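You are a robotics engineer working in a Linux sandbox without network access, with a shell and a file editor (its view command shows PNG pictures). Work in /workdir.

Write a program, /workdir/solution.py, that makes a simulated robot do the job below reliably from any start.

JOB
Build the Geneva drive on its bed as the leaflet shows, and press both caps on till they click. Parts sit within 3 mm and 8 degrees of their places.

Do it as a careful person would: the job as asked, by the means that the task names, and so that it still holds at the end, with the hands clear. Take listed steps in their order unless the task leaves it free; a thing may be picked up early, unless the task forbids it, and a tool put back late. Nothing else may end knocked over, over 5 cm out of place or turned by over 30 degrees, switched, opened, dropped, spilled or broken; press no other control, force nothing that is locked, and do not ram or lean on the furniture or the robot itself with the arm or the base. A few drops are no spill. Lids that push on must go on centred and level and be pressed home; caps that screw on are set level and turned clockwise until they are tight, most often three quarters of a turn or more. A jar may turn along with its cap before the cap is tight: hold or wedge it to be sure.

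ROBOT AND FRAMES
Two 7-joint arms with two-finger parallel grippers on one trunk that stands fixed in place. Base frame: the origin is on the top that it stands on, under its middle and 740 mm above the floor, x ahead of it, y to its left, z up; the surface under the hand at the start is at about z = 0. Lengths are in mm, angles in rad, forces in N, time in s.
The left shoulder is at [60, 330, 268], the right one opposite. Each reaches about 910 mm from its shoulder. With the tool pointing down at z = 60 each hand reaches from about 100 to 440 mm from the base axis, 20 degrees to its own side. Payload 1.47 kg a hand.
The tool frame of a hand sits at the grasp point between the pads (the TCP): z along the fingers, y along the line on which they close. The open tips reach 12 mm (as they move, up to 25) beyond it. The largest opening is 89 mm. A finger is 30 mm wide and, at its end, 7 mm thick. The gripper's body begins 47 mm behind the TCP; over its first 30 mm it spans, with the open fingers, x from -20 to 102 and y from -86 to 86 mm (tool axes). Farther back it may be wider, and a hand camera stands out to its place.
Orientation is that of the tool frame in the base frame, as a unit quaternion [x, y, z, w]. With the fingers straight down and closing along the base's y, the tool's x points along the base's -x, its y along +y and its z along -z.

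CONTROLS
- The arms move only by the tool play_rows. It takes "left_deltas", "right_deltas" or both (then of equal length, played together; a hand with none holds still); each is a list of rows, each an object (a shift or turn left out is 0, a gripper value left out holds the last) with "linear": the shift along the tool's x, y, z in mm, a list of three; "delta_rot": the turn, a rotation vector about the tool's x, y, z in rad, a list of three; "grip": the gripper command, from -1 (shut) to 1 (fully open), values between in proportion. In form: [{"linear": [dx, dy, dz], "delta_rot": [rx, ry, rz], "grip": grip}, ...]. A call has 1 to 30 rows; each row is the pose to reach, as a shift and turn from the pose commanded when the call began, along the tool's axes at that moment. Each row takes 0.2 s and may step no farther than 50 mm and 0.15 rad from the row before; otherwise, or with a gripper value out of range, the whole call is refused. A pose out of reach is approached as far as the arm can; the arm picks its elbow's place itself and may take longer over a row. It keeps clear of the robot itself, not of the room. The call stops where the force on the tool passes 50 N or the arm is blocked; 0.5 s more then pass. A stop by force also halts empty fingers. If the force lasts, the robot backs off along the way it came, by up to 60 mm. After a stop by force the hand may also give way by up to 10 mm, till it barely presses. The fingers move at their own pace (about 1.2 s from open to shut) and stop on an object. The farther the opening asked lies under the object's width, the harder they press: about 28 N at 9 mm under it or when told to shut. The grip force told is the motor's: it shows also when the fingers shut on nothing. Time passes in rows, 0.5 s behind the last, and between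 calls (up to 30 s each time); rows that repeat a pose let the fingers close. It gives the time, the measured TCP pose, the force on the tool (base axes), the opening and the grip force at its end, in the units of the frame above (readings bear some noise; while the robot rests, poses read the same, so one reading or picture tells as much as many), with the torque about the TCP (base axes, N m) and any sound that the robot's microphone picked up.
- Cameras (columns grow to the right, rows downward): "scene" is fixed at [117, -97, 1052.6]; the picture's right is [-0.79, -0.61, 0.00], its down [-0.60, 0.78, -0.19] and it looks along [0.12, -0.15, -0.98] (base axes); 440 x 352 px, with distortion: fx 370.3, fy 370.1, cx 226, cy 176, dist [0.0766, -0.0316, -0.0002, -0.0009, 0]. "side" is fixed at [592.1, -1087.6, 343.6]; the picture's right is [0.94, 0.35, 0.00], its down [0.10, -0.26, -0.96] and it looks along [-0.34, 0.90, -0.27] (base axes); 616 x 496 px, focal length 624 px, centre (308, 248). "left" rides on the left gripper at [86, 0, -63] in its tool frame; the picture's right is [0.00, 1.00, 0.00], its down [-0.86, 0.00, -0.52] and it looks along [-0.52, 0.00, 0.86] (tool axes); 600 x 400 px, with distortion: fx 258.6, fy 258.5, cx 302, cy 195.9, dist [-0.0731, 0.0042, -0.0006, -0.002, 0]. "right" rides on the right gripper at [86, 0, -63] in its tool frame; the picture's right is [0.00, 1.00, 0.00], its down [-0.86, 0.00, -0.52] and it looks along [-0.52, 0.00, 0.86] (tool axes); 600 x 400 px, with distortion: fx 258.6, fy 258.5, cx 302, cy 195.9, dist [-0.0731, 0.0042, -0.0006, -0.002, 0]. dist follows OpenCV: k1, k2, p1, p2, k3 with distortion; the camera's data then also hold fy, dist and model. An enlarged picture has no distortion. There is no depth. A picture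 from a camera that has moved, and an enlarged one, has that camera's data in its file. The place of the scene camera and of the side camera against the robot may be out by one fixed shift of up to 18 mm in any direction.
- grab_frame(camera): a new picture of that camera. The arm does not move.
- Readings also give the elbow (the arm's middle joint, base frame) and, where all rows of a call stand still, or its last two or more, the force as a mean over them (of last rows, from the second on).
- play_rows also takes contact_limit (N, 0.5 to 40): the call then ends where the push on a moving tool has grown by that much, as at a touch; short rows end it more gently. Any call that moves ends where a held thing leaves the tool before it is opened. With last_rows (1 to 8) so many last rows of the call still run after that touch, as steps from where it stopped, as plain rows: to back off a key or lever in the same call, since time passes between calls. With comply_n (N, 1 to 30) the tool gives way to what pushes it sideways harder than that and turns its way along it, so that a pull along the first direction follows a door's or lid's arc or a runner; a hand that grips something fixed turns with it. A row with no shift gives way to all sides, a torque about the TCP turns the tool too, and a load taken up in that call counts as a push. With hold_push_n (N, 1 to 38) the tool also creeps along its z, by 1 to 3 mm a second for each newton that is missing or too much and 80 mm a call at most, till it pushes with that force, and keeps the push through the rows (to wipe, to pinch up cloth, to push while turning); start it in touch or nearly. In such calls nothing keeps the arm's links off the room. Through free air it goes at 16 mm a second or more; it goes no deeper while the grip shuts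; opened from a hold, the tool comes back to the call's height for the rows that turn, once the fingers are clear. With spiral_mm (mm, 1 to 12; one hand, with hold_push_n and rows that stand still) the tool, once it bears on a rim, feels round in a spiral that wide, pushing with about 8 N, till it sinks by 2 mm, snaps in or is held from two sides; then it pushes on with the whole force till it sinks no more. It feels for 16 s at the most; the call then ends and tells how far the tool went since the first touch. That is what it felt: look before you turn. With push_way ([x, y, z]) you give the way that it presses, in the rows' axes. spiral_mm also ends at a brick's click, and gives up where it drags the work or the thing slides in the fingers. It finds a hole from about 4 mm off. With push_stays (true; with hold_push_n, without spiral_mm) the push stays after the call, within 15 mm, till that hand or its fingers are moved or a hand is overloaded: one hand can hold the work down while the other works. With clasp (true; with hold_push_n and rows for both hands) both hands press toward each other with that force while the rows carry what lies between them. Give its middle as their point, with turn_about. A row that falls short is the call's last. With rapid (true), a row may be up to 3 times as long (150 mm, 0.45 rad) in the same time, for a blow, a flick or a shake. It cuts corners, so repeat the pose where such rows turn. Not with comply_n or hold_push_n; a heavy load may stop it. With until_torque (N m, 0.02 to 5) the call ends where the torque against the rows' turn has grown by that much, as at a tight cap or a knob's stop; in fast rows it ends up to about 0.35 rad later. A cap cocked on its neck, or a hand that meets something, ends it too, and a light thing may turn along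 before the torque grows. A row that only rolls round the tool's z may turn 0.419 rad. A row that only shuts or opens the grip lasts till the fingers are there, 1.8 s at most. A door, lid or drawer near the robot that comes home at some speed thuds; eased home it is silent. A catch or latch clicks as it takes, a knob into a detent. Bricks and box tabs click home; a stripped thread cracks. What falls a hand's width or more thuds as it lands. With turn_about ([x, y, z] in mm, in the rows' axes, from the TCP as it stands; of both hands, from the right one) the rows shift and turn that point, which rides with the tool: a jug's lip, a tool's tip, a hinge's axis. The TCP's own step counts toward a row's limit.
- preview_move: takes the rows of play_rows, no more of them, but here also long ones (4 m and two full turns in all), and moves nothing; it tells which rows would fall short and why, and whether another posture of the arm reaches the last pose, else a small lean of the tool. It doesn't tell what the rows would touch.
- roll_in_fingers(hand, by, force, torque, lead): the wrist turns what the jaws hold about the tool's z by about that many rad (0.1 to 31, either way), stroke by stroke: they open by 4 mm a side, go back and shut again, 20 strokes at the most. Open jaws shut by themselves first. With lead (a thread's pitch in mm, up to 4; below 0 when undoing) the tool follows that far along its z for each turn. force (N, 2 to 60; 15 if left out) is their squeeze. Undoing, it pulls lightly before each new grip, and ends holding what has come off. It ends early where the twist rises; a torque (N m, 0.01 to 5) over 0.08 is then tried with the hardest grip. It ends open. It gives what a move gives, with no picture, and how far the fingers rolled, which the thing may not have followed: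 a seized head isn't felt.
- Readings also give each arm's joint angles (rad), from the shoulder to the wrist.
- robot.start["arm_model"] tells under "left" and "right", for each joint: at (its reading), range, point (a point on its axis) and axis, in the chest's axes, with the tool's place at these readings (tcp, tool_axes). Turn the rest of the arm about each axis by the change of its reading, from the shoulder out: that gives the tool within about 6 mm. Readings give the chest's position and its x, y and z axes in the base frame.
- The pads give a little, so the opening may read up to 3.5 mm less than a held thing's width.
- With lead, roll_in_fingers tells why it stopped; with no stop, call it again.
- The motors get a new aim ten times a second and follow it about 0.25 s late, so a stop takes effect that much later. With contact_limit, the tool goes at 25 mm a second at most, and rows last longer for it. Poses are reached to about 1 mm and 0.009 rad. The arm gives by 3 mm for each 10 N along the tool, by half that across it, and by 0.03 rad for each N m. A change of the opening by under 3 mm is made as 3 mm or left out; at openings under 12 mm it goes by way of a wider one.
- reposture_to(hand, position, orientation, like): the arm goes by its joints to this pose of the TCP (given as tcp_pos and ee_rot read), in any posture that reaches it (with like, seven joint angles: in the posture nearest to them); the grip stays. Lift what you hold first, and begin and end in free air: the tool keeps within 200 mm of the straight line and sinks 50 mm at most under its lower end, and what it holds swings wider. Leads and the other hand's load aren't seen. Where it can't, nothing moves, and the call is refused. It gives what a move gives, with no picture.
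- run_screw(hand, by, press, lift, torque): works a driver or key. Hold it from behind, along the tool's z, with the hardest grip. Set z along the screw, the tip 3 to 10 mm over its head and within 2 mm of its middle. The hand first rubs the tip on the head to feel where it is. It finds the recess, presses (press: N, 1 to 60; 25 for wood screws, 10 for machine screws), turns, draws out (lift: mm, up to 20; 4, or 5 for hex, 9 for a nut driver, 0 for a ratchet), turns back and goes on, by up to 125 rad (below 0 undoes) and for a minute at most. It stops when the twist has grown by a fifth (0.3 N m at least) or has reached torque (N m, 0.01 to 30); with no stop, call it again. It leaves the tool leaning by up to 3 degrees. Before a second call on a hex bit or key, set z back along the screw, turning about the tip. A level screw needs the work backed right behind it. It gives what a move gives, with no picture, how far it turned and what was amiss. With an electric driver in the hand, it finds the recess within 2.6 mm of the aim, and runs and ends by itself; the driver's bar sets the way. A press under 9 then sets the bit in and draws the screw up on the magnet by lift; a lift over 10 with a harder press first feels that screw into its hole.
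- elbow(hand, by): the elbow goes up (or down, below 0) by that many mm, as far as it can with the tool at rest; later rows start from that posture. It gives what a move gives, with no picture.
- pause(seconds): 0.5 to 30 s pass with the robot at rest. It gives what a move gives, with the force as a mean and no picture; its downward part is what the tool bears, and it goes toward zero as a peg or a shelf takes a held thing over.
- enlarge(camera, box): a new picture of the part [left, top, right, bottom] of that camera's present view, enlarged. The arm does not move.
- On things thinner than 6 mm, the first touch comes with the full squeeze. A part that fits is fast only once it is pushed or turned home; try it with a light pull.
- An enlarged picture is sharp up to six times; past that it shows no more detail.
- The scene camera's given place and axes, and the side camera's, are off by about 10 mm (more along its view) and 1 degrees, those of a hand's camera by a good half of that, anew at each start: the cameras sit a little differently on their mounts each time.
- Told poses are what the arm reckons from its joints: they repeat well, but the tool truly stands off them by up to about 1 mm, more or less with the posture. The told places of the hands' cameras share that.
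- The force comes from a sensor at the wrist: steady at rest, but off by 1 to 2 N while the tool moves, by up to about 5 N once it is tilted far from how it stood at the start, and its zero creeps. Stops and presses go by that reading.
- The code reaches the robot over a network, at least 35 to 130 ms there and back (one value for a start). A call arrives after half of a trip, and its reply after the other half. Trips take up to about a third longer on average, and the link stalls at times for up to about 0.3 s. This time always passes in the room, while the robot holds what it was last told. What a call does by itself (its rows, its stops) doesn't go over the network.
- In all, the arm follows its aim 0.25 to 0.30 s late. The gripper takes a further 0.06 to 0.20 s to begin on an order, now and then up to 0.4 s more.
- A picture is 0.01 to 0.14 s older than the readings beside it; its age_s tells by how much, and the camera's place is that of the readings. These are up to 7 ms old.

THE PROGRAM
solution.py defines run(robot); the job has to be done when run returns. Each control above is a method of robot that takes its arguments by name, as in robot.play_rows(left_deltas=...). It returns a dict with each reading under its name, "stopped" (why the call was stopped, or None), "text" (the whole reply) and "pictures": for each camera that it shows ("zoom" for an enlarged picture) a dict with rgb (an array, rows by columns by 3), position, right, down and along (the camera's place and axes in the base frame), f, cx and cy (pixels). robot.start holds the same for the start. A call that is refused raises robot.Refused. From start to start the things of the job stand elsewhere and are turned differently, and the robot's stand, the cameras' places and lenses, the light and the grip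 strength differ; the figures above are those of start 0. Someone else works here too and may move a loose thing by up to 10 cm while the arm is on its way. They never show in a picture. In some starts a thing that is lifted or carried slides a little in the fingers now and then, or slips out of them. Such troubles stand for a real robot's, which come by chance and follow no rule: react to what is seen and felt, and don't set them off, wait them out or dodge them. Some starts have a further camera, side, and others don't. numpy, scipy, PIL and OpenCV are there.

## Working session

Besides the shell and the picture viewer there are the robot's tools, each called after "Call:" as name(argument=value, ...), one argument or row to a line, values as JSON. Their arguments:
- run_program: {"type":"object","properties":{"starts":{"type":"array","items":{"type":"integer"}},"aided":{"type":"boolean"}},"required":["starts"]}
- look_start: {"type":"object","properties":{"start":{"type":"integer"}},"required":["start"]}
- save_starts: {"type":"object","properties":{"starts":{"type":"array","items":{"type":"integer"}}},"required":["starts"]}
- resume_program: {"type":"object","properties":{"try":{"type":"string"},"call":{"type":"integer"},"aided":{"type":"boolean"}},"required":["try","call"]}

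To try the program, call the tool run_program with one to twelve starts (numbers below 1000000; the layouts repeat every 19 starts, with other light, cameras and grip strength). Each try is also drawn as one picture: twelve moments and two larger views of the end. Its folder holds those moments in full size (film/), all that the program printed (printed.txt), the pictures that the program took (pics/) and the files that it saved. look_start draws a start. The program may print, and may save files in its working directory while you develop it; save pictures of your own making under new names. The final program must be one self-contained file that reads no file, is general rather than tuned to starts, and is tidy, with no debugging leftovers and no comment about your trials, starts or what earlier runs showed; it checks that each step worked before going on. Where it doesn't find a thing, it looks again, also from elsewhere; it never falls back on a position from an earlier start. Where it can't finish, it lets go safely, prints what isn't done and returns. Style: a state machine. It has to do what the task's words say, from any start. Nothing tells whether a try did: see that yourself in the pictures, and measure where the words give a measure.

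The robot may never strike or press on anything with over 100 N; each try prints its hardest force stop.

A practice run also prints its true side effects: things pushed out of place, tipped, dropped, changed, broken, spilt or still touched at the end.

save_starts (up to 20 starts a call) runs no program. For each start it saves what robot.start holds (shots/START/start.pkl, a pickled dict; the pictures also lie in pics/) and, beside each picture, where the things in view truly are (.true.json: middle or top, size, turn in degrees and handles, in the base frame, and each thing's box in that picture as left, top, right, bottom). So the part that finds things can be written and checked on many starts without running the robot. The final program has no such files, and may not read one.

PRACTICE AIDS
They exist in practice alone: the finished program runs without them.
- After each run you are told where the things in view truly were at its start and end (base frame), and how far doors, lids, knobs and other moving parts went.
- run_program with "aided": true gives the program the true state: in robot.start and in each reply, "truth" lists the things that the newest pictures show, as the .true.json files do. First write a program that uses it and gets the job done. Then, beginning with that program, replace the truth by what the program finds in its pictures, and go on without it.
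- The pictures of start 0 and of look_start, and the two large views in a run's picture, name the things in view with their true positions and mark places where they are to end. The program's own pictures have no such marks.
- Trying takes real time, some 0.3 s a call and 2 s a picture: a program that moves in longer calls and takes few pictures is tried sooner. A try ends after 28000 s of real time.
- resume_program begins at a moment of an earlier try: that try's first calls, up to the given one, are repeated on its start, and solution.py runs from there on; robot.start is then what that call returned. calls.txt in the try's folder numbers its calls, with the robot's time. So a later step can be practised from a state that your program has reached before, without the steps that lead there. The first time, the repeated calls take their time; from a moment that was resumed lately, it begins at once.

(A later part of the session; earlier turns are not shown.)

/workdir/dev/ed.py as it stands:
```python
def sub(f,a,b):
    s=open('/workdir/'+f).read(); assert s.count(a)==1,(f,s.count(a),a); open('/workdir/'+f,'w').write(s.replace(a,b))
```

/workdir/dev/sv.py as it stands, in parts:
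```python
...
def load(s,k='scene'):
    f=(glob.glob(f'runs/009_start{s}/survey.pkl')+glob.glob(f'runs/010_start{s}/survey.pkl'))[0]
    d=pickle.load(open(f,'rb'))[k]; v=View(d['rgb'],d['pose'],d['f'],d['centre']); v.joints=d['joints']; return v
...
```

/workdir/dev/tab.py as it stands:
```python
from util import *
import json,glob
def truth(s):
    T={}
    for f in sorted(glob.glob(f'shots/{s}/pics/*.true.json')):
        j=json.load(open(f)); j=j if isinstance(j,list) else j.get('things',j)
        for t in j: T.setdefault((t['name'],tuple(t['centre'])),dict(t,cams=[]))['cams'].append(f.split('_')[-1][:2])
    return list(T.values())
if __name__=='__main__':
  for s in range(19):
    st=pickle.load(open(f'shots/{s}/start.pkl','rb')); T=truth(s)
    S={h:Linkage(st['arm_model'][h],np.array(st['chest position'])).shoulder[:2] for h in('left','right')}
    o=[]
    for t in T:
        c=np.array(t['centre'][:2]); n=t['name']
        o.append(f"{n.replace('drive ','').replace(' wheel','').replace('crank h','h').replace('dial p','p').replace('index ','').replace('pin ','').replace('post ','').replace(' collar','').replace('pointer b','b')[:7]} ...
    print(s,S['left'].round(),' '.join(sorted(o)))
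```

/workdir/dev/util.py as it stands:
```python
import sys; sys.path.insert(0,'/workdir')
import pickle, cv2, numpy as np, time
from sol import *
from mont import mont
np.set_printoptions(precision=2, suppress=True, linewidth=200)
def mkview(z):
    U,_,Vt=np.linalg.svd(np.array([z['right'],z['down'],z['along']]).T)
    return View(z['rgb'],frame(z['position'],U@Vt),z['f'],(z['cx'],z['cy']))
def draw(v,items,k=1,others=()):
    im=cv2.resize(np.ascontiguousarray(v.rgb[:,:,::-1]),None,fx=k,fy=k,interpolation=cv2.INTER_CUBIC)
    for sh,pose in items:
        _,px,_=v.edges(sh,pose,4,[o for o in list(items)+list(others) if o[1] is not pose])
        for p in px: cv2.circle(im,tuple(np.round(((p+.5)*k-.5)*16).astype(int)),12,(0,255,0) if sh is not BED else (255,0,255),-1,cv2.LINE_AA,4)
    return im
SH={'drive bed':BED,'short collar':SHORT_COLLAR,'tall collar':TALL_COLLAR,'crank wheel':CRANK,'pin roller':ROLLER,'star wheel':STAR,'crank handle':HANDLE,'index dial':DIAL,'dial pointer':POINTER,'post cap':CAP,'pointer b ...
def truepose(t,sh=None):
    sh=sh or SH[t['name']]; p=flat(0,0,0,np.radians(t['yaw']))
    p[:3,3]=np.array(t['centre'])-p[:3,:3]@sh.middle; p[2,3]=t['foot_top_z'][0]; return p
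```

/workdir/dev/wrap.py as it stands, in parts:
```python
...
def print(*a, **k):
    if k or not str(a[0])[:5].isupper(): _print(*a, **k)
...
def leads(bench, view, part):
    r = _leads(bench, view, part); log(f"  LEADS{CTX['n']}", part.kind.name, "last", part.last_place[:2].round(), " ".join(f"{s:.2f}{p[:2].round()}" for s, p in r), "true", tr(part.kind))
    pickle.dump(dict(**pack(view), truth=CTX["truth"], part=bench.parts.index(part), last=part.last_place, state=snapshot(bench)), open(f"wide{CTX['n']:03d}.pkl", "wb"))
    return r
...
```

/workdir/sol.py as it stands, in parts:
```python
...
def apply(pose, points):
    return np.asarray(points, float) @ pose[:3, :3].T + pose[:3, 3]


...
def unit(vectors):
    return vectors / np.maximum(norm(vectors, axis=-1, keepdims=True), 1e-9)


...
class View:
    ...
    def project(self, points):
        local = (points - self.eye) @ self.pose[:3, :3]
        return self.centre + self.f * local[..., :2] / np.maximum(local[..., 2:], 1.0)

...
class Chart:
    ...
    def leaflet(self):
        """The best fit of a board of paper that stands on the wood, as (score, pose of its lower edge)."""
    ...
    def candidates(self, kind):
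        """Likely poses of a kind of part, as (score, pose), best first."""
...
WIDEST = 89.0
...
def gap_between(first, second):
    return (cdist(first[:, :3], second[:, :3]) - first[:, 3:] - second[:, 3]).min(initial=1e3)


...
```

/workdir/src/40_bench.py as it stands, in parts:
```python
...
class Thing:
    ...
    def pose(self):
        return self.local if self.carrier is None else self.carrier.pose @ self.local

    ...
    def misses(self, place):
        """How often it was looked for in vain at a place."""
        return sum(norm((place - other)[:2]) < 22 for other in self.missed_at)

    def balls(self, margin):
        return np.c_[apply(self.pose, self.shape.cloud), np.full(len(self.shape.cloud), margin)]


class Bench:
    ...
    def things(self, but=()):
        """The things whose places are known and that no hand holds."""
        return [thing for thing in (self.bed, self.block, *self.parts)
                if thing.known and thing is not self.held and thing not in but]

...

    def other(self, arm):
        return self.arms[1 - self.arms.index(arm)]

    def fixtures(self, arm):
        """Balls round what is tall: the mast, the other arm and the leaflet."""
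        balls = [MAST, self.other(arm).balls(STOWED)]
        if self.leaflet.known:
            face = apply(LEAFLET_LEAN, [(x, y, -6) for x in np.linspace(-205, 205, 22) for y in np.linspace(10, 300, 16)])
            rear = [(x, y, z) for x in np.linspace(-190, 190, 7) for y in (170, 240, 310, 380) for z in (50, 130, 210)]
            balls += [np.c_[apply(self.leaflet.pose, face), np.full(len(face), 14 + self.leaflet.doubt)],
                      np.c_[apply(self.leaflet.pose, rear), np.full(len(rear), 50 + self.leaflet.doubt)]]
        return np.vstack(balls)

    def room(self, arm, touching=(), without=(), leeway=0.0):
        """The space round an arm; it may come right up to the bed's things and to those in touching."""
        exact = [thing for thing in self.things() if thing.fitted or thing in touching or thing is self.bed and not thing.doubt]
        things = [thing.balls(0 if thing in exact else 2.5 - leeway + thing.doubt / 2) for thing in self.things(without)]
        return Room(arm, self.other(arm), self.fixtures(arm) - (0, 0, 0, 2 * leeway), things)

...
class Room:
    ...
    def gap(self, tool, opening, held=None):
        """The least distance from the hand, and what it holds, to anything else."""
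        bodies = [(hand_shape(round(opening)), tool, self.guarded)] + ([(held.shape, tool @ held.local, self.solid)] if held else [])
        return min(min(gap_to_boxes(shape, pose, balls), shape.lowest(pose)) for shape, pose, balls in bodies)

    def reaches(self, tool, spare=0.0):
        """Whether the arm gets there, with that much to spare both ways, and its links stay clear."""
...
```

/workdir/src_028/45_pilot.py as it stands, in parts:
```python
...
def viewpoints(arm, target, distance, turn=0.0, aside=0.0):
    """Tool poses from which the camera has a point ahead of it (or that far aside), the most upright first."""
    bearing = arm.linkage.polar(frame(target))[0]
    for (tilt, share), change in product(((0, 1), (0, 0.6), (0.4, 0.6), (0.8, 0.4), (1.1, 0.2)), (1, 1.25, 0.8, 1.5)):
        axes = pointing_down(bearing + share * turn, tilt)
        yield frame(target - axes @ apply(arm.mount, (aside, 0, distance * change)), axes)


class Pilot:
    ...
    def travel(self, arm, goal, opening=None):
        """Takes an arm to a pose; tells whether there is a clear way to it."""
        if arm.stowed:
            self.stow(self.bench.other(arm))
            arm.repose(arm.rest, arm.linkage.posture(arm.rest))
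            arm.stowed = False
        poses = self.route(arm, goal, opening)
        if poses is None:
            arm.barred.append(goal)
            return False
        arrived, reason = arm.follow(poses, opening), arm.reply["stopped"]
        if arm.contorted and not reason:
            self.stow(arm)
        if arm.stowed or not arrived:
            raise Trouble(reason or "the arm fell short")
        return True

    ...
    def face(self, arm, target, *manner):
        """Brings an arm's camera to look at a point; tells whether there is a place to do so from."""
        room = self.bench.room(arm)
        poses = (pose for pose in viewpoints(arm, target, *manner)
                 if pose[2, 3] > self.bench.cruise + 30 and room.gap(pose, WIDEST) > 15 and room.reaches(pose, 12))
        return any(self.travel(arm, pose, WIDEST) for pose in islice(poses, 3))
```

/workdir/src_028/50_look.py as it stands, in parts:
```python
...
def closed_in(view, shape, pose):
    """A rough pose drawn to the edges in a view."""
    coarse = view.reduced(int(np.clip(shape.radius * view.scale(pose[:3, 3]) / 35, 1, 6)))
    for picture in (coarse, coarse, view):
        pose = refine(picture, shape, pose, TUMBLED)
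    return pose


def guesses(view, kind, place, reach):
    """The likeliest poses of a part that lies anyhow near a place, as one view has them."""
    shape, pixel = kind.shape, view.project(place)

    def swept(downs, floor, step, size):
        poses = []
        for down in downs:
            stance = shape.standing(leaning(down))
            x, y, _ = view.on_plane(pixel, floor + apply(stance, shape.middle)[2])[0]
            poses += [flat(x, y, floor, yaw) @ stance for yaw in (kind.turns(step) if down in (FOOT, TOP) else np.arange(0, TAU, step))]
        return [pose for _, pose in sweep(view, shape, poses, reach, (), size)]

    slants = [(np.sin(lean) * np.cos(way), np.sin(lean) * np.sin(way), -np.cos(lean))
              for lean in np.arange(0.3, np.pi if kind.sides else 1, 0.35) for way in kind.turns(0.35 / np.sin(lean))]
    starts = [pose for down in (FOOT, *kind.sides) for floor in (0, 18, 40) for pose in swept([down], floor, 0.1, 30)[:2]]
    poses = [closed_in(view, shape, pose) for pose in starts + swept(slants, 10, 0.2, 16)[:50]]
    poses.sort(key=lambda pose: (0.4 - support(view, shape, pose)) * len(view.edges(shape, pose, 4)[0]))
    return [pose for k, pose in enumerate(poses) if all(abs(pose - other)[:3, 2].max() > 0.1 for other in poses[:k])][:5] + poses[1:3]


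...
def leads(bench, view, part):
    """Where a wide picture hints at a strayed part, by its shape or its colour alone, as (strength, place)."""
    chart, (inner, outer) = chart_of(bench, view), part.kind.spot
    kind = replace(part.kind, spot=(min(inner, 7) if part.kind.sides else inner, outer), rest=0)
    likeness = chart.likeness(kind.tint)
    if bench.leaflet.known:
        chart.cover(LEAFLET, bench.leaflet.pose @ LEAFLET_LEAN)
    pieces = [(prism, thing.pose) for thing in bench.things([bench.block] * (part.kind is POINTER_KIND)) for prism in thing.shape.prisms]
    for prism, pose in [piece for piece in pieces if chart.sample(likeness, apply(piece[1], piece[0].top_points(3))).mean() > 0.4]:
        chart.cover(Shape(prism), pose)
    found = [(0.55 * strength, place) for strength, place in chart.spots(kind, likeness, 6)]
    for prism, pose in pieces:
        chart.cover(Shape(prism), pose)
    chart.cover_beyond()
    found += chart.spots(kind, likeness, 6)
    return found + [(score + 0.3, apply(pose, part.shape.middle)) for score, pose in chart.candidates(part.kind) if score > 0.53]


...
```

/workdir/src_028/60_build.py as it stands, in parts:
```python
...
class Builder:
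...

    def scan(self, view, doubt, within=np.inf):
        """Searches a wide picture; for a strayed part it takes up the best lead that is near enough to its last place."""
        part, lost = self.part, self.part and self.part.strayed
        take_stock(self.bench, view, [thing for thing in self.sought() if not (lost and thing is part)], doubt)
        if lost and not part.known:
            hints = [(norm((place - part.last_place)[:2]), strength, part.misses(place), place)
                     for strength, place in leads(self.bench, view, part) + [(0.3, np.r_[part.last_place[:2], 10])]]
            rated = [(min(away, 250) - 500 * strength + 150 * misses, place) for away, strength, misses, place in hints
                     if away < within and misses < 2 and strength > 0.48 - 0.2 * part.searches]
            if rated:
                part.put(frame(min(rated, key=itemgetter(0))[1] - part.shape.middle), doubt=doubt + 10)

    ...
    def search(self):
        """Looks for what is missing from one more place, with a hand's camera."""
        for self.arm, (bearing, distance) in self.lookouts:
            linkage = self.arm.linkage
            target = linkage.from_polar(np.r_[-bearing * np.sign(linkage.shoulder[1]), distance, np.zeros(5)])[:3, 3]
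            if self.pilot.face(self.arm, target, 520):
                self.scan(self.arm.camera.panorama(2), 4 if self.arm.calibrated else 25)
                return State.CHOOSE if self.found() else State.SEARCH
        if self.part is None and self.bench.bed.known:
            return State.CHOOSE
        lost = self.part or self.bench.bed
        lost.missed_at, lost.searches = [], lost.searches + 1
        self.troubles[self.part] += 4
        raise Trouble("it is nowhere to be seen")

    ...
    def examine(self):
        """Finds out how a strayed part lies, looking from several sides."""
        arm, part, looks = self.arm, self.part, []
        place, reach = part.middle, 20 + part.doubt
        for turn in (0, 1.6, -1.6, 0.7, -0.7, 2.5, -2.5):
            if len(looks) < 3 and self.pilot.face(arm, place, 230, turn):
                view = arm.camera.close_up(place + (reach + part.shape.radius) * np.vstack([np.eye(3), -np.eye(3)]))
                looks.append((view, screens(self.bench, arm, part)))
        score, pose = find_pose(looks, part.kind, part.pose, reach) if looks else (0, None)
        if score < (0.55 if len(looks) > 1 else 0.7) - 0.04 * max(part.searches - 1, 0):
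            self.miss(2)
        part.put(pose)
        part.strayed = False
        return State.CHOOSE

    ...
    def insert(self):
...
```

```bash
cd /workdir; cat > dev/lf.py <<'E'
import json,glob,numpy as np
np.set_printoptions(precision=0,suppress=True)
for s in range(19):
    T={}
    for f in glob.glob(f'shots/{s}/pics/*.true.json'):
        d=json.load(open(f)); d=d if isinstance(d,list) else d.get('things',d)
        for t in d: T[t['name']+str(t['centre'][:2]) if 'cap' in t['name'] else t['name']]=t
    L=[(n,t['centre'],t.get('yaw'),t.get('size')) for n,t in T.items() if 'leaflet' in n]
    P=np.array([t['centre'] for n,t in T.items() if any(k in n for k in('collar','cap','roller','wheel','dial','handle','bed'))])
    if s==0: print(list(T))
    print(s,L,P[:,:2].min(0),P[:,:2].max(0))
E
python3 dev/lf.py
```

```text
['drive bed', 'short collar', 'tall collar', 'crank wheel', 'pin roller', 'star wheel', 'crank handle', 'index dial', 'dial pointer', 'post cap[541.0, -214.0]', 'post cap[454.0, -599.0]', 'leaflet', 'pointer block']
0 [('leaflet', [588.0, 12.0, 133.0], -46.0, [420.0, 193.0, 265.0])] [ 103. -599.] [564. 140.]
1 [('leaflet', [534.0, 46.0, 133.0], -48.0, [420.0, 193.0, 265.0])] [  56. -557.] [620.  17.]
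2 [('leaflet', [567.0, 63.0, 133.0], -47.0, [420.0, 193.0, 265.0])] [ 124. -550.] [594. 183.]
3 [('leaflet', [584.0, 12.0, 133.0], -40.0, [420.0, 193.0, 265.0])] [  92. -537.] [530. 141.]
4 [('leaflet', [572.0, 329.0, 133.0], 0.0, [420.0, 193.0, 265.0])] [  71. -142.] [811. 167.]
5 [('leaflet', [551.0, 66.0, 133.0], -43.0, [420.0, 193.0, 265.0])] [ 125. -535.] [590. 142.]
6 [('leaflet', [592.0, 1.0, 133.0], -47.0, [420.0, 193.0, 265.0])] [ 102. -527.] [508.  81.]
7 [('leaflet', [571.0, 258.0, 133.0], -2.0, [420.0, 193.0, 265.0])] [ 228. -307.] [858.  89.]
8 [('leaflet', [596.0, 324.0, 133.0], 7.0, [420.0, 193.0, 265.0])] [ 220. -248.] [797. 147.]
9 [('leaflet', [523.0, 46.0, 133.0], -46.0, [420.0, 193.0, 265.0])] [  90. -483.] [607. 115.]
10 [('leaflet', [564.0, -280.0, 133.0], -179.0, [420.0, 193.0, 265.0])] [223. -63.] [740. 187.]
11 [('leaflet', [612.0, 282.0, 133.0], -5.0, [420.0, 193.0, 265.0])] [ 169. -154.] [848. 122.]
12 [('leaflet', [552.0, -7.0, 133.0], -46.0, [420.0, 193.0, 265.0])] [  86. -541.] [585.  35.]
13 [('leaflet', [517.0, 13.0, 133.0], -44.0, [420.0, 193.0, 265.0])] [ 139. -448.] [521.  10.]
14 [('leaflet', [518.0, 98.0, 133.0], -48.0, [420.0, 193.0, 265.0])] [ -40. -449.] [561. 134.]
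15 [('leaflet', [374.0, 351.0, 133.0], 1.0, [420.0, 193.0, 265.0])] [  32. -176.] [764. 146.]
16 [('leaflet', [531.0, 342.0, 133.0], 3.0, [420.0, 193.0, 265.0])] [ 177. -238.] [742. 177.]
17 [('leaflet', [605.0, 324.0, 133.0], 4.0, [420.0, 193.0, 265.0])] [ 190. -196.] [810. 163.]
18 [('leaflet', [433.0, 346.0, 133.0], -2.0, [420.0, 193.0, 265.0])] [ 175. -244.] [696. 195.]
```

```bash
cd /workdir; cat > dev/lf.py <<'E'
import pickle,glob,numpy as np,re
np.set_printoptions(precision=0,suppress=True)
seen={}
for d in sorted(glob.glob('runs/0[12]*_start*')):
    s=int(d.split('start')[1])%19
    if s in seen and len(seen[s])>1: continue
    T=seen.setdefault(s,{})
    for f in (glob.glob(d+'/stock*.pkl')+glob.glob(d+'/fit0[0-2]*.pkl'))[:40]:
        try: tr=pickle.load(open(f,'rb')).get('truth') or []
        except Exception: continue
        for t in tr:
            if 'leaflet' in t['name']: T[t['name']]=t
for s,T in sorted(seen.items()):
    if len(T)>1:
        a=T['leaflet']; y=np.radians(a['yaw'])
        for n,b in T.items():
            if n!='leaflet':
                d=np.array(b['centre'])-a['centre']
                print(s,n,b['centre'],b['size'],np.array([d[0]*np.cos(y)+d[1]*np.sin(y),-d[0]*np.sin(y)+d[1]*np.cos(y)+96]),b['yaw']-a['yaw'])
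E
python3 dev/lf.py
```

```text
(no output)
```

View /workdir/v/lay.png

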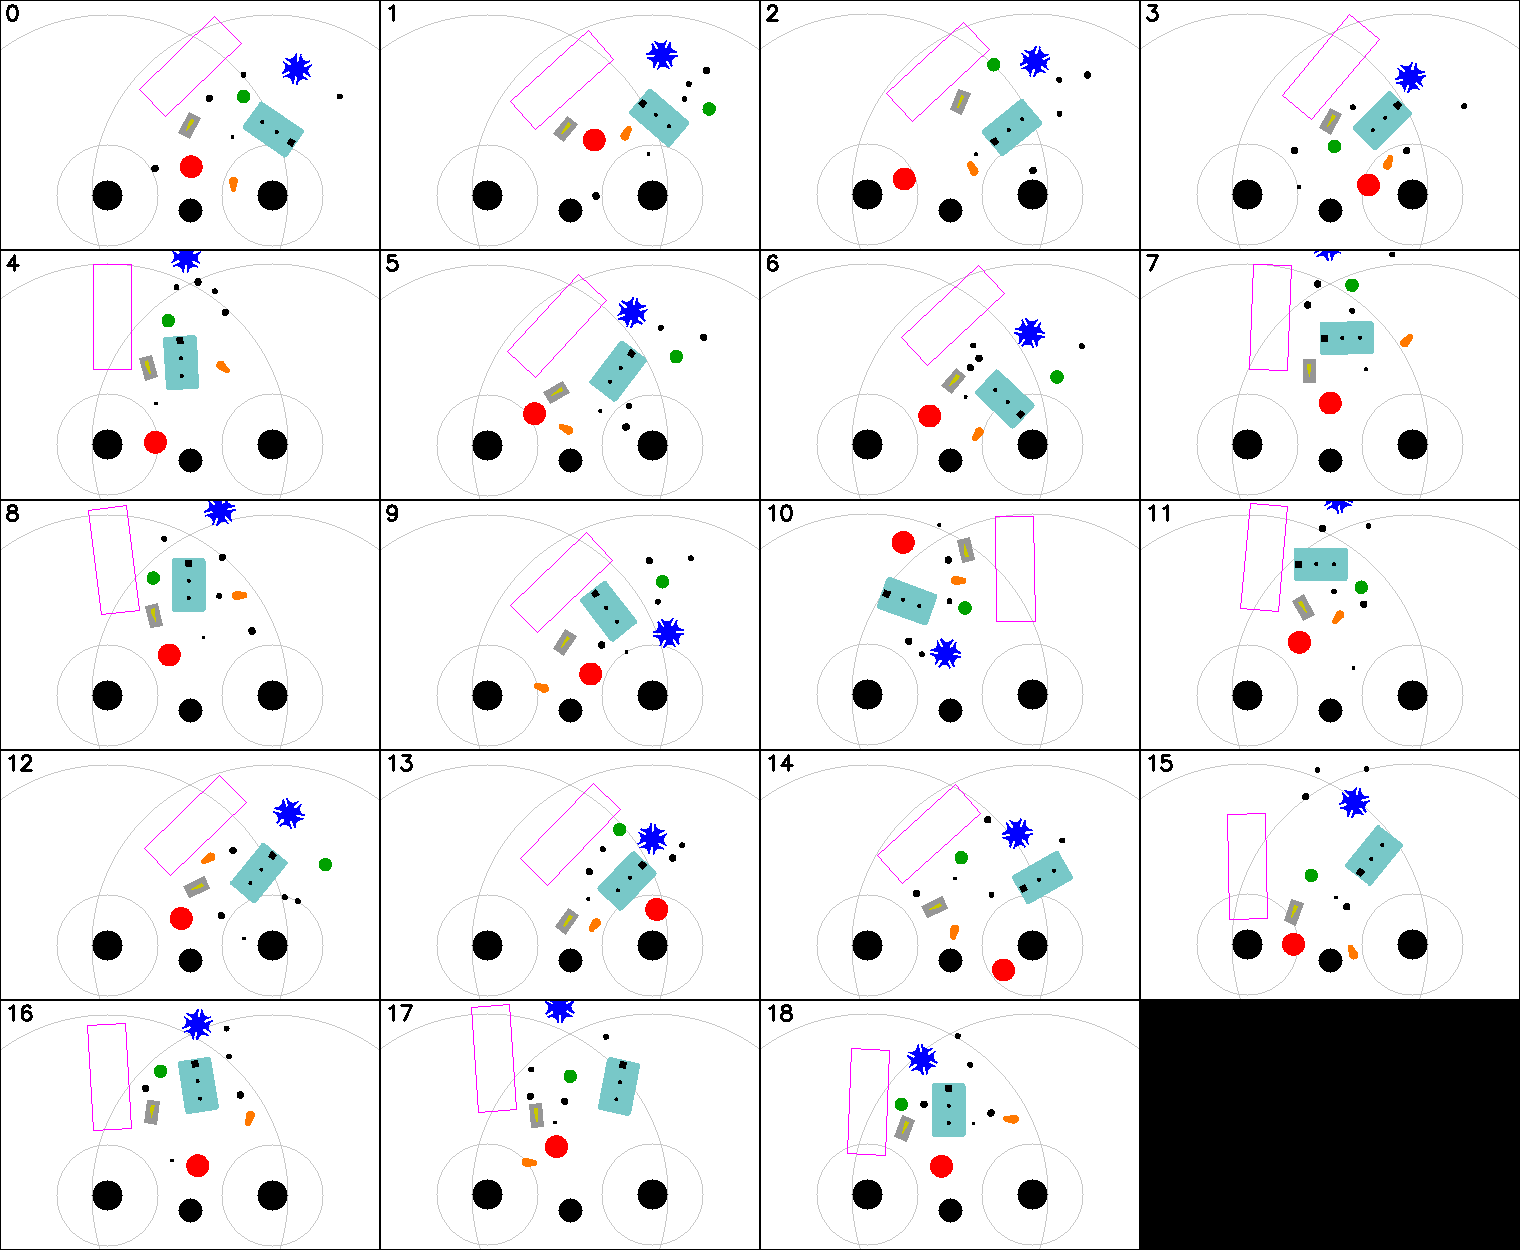

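```bash
cd /workdir; cat > /tmp/e.py <<'E'
import sys; sys.path.insert(0,'/workdir/dev')
from ed import sub
sub('src/40_bench.py','''    def other(self, arm):''','''    def within_bounds(self, place):
        """Whether a place is neither behind the robot nor behind the leaflet."""
        x, y, _ = apply(inv(self.leaflet.pose), place) if self.leaflet.known else (0, -1, 0)
        return place[0] > -90 and y < (130 if abs(x) > 225 else 0)

    def landing(self, place, eye):
        """Where the line from an eye to a place first meets a thing; else the place itself."""
        ray, offsets = unit(eye - place), np.vstack([thing.balls(0)[:, :3] for thing in self.things()]) - place
        along = offsets @ ray
        return place + ray * along[norm(offsets - np.outer(along, ray), axis=1) < 9].max(initial=0)

    def other(self, arm):''')
sub('src/40_bench.py','for y in (170, 240, 310, 380) for z','for y in range(170, 600, 70) for z')
sub('src/60_build.py','''            hints = [(norm((place - part.last_place)[:2]), strength, part.misses(place), place)
                     for strength, place in leads(self.bench, view, part) + [(0.3, np.r_[part.last_place[:2], 10])]]
''','''            hints = [(norm((place - part.last_place)[:2]), strength, part.misses(place), place)
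                     for strength, place in leads(self.bench, view, part) if self.bench.within_bounds(place)]
''')
sub('src/60_build.py','def scan(self, view, doubt, within=np.inf):','def scan(self, view, doubt, within=500):')
sub('src/60_build.py','''            if self.pilot.face(self.arm, target, 520):''','''            if self.bench.within_bounds(target) and self.pilot.face(self.arm, target, 520):''')
sub('src/60_build.py','''- 0.04 * max(part.searches - 1, 0):
''','''- 0.04 * max(part.searches - 1, 0) or not self.bench.within_bounds(pose[:3, 3]):
''')
sub('src/50_look.py','''    return found + [(score + 0.3, apply(pose, part.shape.middle)) for score, pose in chart.candidates(part.kind) if score > 0.53]
''','''    found += [(score + 0.3, apply(pose, part.shape.middle)) for score, pose in chart.candidates(part.kind) if score > 0.53]
    below = bench.landing(np.r_[part.last_place[:2], 10], np.r_[part.last_place[:2], 200])
    return [(strength, bench.landing(place, view.eye)) for strength, place in found] + [(0.5 if below[2] > 10 else 0.3, below)]
''')
sub('src/50_look.py','''    """Where a wide picture hints at a strayed part, by its shape or its colour alone, as (strength, place)."""''','''    """Where to look for a strayed part, as (strength, place): where a wide picture has its shape or colour, and where it fell."""''')
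sub('src/50_look.py','''    shape, pixel = kind.shape, view.project(place)
''','''    shape, pixel, level = kind.shape, view.project(place), max(place[2] - 10, 10)
''')
sub('src/50_look.py','''for floor in (0, 18, 40) for pose in swept([down], floor, 0.1, 30)[:2]]
    poses = [closed_in(view, shape, pose) for pose in starts + swept(slants, 10, 0.2, 16)[:50]]''','''for rise in (-10, 8, 30) for pose in swept([down], level + rise, 0.1, 30)[:2]]
    poses = [closed_in(view, shape, pose) for pose in starts + swept(slants, level, 0.2, 16)[:50]]''')
sub('src/45_pilot.py','''        if arm.stowed or not arrived:
            raise''','''        if arm.stowed or not arrived:
            arm.barred += [] if reason else [goal]
            raise''')
sub('src/45_pilot.py','''        room = self.bench.room(arm)
        poses = (pose for pose in viewpoints(arm, target, *manner)
                 if pose[2, 3] > self.bench.cruise + 30 and room.gap(pose, WIDEST) > 15 and room.reaches(pose, 12))
        return''','''        room, fixtures = self.bench.room(arm), self.bench.fixtures(arm)

        def serves(pose):
            sight = np.c_[np.linspace(target, (pose @ arm.mount)[:3, 3], 16)[3:], np.zeros(13)]
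            return (pose[2, 3] > self.bench.cruise + 30 and gap_between(sight, fixtures) > -8
                    and room.gap(pose, WIDEST) > 15 and room.reaches(pose, 12))

        poses = filter(serves, viewpoints(arm, target, *manner))
        return''')
E
python3 /tmp/e.py; sed -i 's/^DROPS = .*/DROPS = 0/' dev/wrap.py; ./dbuild.sh; cat dev/pl.py | head -60
```

```text
from util import *
from tab import truth
import sys
class FR:
    def __init__(s,st): s.start=st
NM={'bed':'drive bed','star wheel':'star wheel','crank wheel':'crank wheel','dial':'index dial','handle':'crank handle','pointer':'dial pointer','tall collar':'tall collar','short collar':'short collar','cap':'post cap','roller':'pin roller'}
def mypose(t,kind):
    p=flat(0,0,0,np.radians(t['yaw'])+np.pi*(kind in(CRANK_KIND,HANDLE_KIND))); p[:3,3]=np.array(t['centre'])-p[:3,:3]@kind.shape.middle; p[2,3]=kind.rest; return p
def setup(s):
    r=FR(pickle.load(open(f'shots/{s}/start.pkl','rb'))); arms=[Arm(r,h) for h in('right','left')]; B=Bench(arms); T=truth(s)
    for th in [B.bed]+B.parts:
        t=[t for t in T if t['name']==NM[th.kind.name]][0]; T.remove(t); th.put(mypose(t,th.kind))
    B.block.put(shifted(B.parts[7].pose,(0,0,-8)))
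    t=min([t for t in T if t['name']=='leaflet'],key=lambda t:norm(t['centre'])); B.leaflet.put(flat(*t['centre'][:2],0,np.radians(t['yaw']))@flat(0,-96),doubt=4)
    return B,arms
if __name__=='__main__':
  for s in map(int,sys.argv[1:]):
    B,arms=setup(s); o=[]; t0=time.time()
    for p in B.parts:
        order=[B.main_arm,B.other(B.main_arm)]
        pl=Planner(B,p,order).plan()
        if pl and not pl.final: o.append('STAGE')
        if pl is None: o.append(p.kind.name[:5]+':NONE')
        else:
            a=pl.arm; tilt=np.degrees(a.linkage.polar(p.pose@pl.grasp)[5])
            h1=B.way_up(p,pl.grasp)[-1]; h2=shifted(pl.goal@pl.grasp,(0,0,B.cruise-pl.goal[2,3]))
            a.pose=a.rest; a.joints=STOWED; r1=next(B.room(a).routes(h1,89),None)
            a.pose=h1; a.joints=a.linkage.posture(h1); p.put(h1@inv(pl.grasp),a); r2=next(B.room(a).routes(h2,pl.grip.width,p),None)
            o.append(f"{p.kind.name[:5]}:{a.side[0]}{tilt:.0f}/{pl.opening-pl.grip.width:.0f}"+('k' if pl.grip.x else '')+('' if r1 else '!1')+('!2' if not r2 else f'^{max(q[2,3] for q in r2):.0f}' if max(q[2,3] for q in r2)>max(h1[2,3],h2[2,3])+1 else ''))
        p.put(p.home,p.base); p.fitted=True
    print(s,' '.join(x for x in o if ':r0/1' not in x or '!' in x or '^' in x),f'{time.time()-t0:.0f}s',flush=True)
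```

```bash
cd /workdir; (python3 dev/pl.py 0 1 2 3 4 5 6 7 8 9 > /tmp/a.txt 2>&1 &  python3 dev/pl.py 10 11 12 13 14 15 16 17 18 > /tmp/b.txt 2>&1; wait); cat /tmp/a.txt /tmp/b.txt | cut -c1-200
```

```text
0 handl:r-21/11k^184 5s
1 short:r-11/11 rolle:r-21/11 5s
2 short:r-33/11 crank:r-21/11 4s
3 tall :r-11/11 crank:r-11/11 handl:r-11/11k 5s
4 short:l11/11 tall :l11/11 crank:l-11/11 rolle:l0/11 star :l32/11 handl:l0/11 dial:l0/11 point:l0/11 cap:l11/11 cap:l0/11 6s
5 short:r-29/11 cap:r-11/11 5s
6 tall :r-11/11 star :r-11/11 dial:r-11/11 point:r-21/11 cap:r-11/11 9s
7 tall :r11/11 star :r52/11 cap:r21/11 7s
8 short:l0/11 tall :l11/11 crank:l0/11 rolle:l0/11 star :r21/11 handl:l0/11 dial:l0/11 point:l0/11 cap:l0/11 cap:l0/11 6s
9 rolle:r-11/11 5s
10 short:l0/11 tall :l0/11 crank:l0/11 rolle:l11/11 star :l0/11 handl:l0/11 dial:l0/11 point:l0/11 cap:l0/11 cap:l0/11 5s
11 short:l0/11 tall :l11/11 crank:l0/11 rolle:l0/11 star :l52/11^340 handl:l0/11 dial:l0/11 point:l0/11 cap:l0/11 7s
12 rolle:r-29/11 cap:r-11/11 cap:r-11/11 5s
13 crank:r-21/11 4s
14 crank:r-21/11^250 handl:r-21/11 5s
15 tall :r11/11 crank:r-11/11 handl:r21/11k cap:l11/11 cap:r11/11 6s
16 star :r11/11 5s
17 star :r41/11 6s
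18 short:l0/11 tall :l0/11 crank:l0/11 rolle:l0/11 star :l0/11 handl:l0/11 dial:l0/11 point:l0/11 cap:l11/11 cap:l0/11 5s
```

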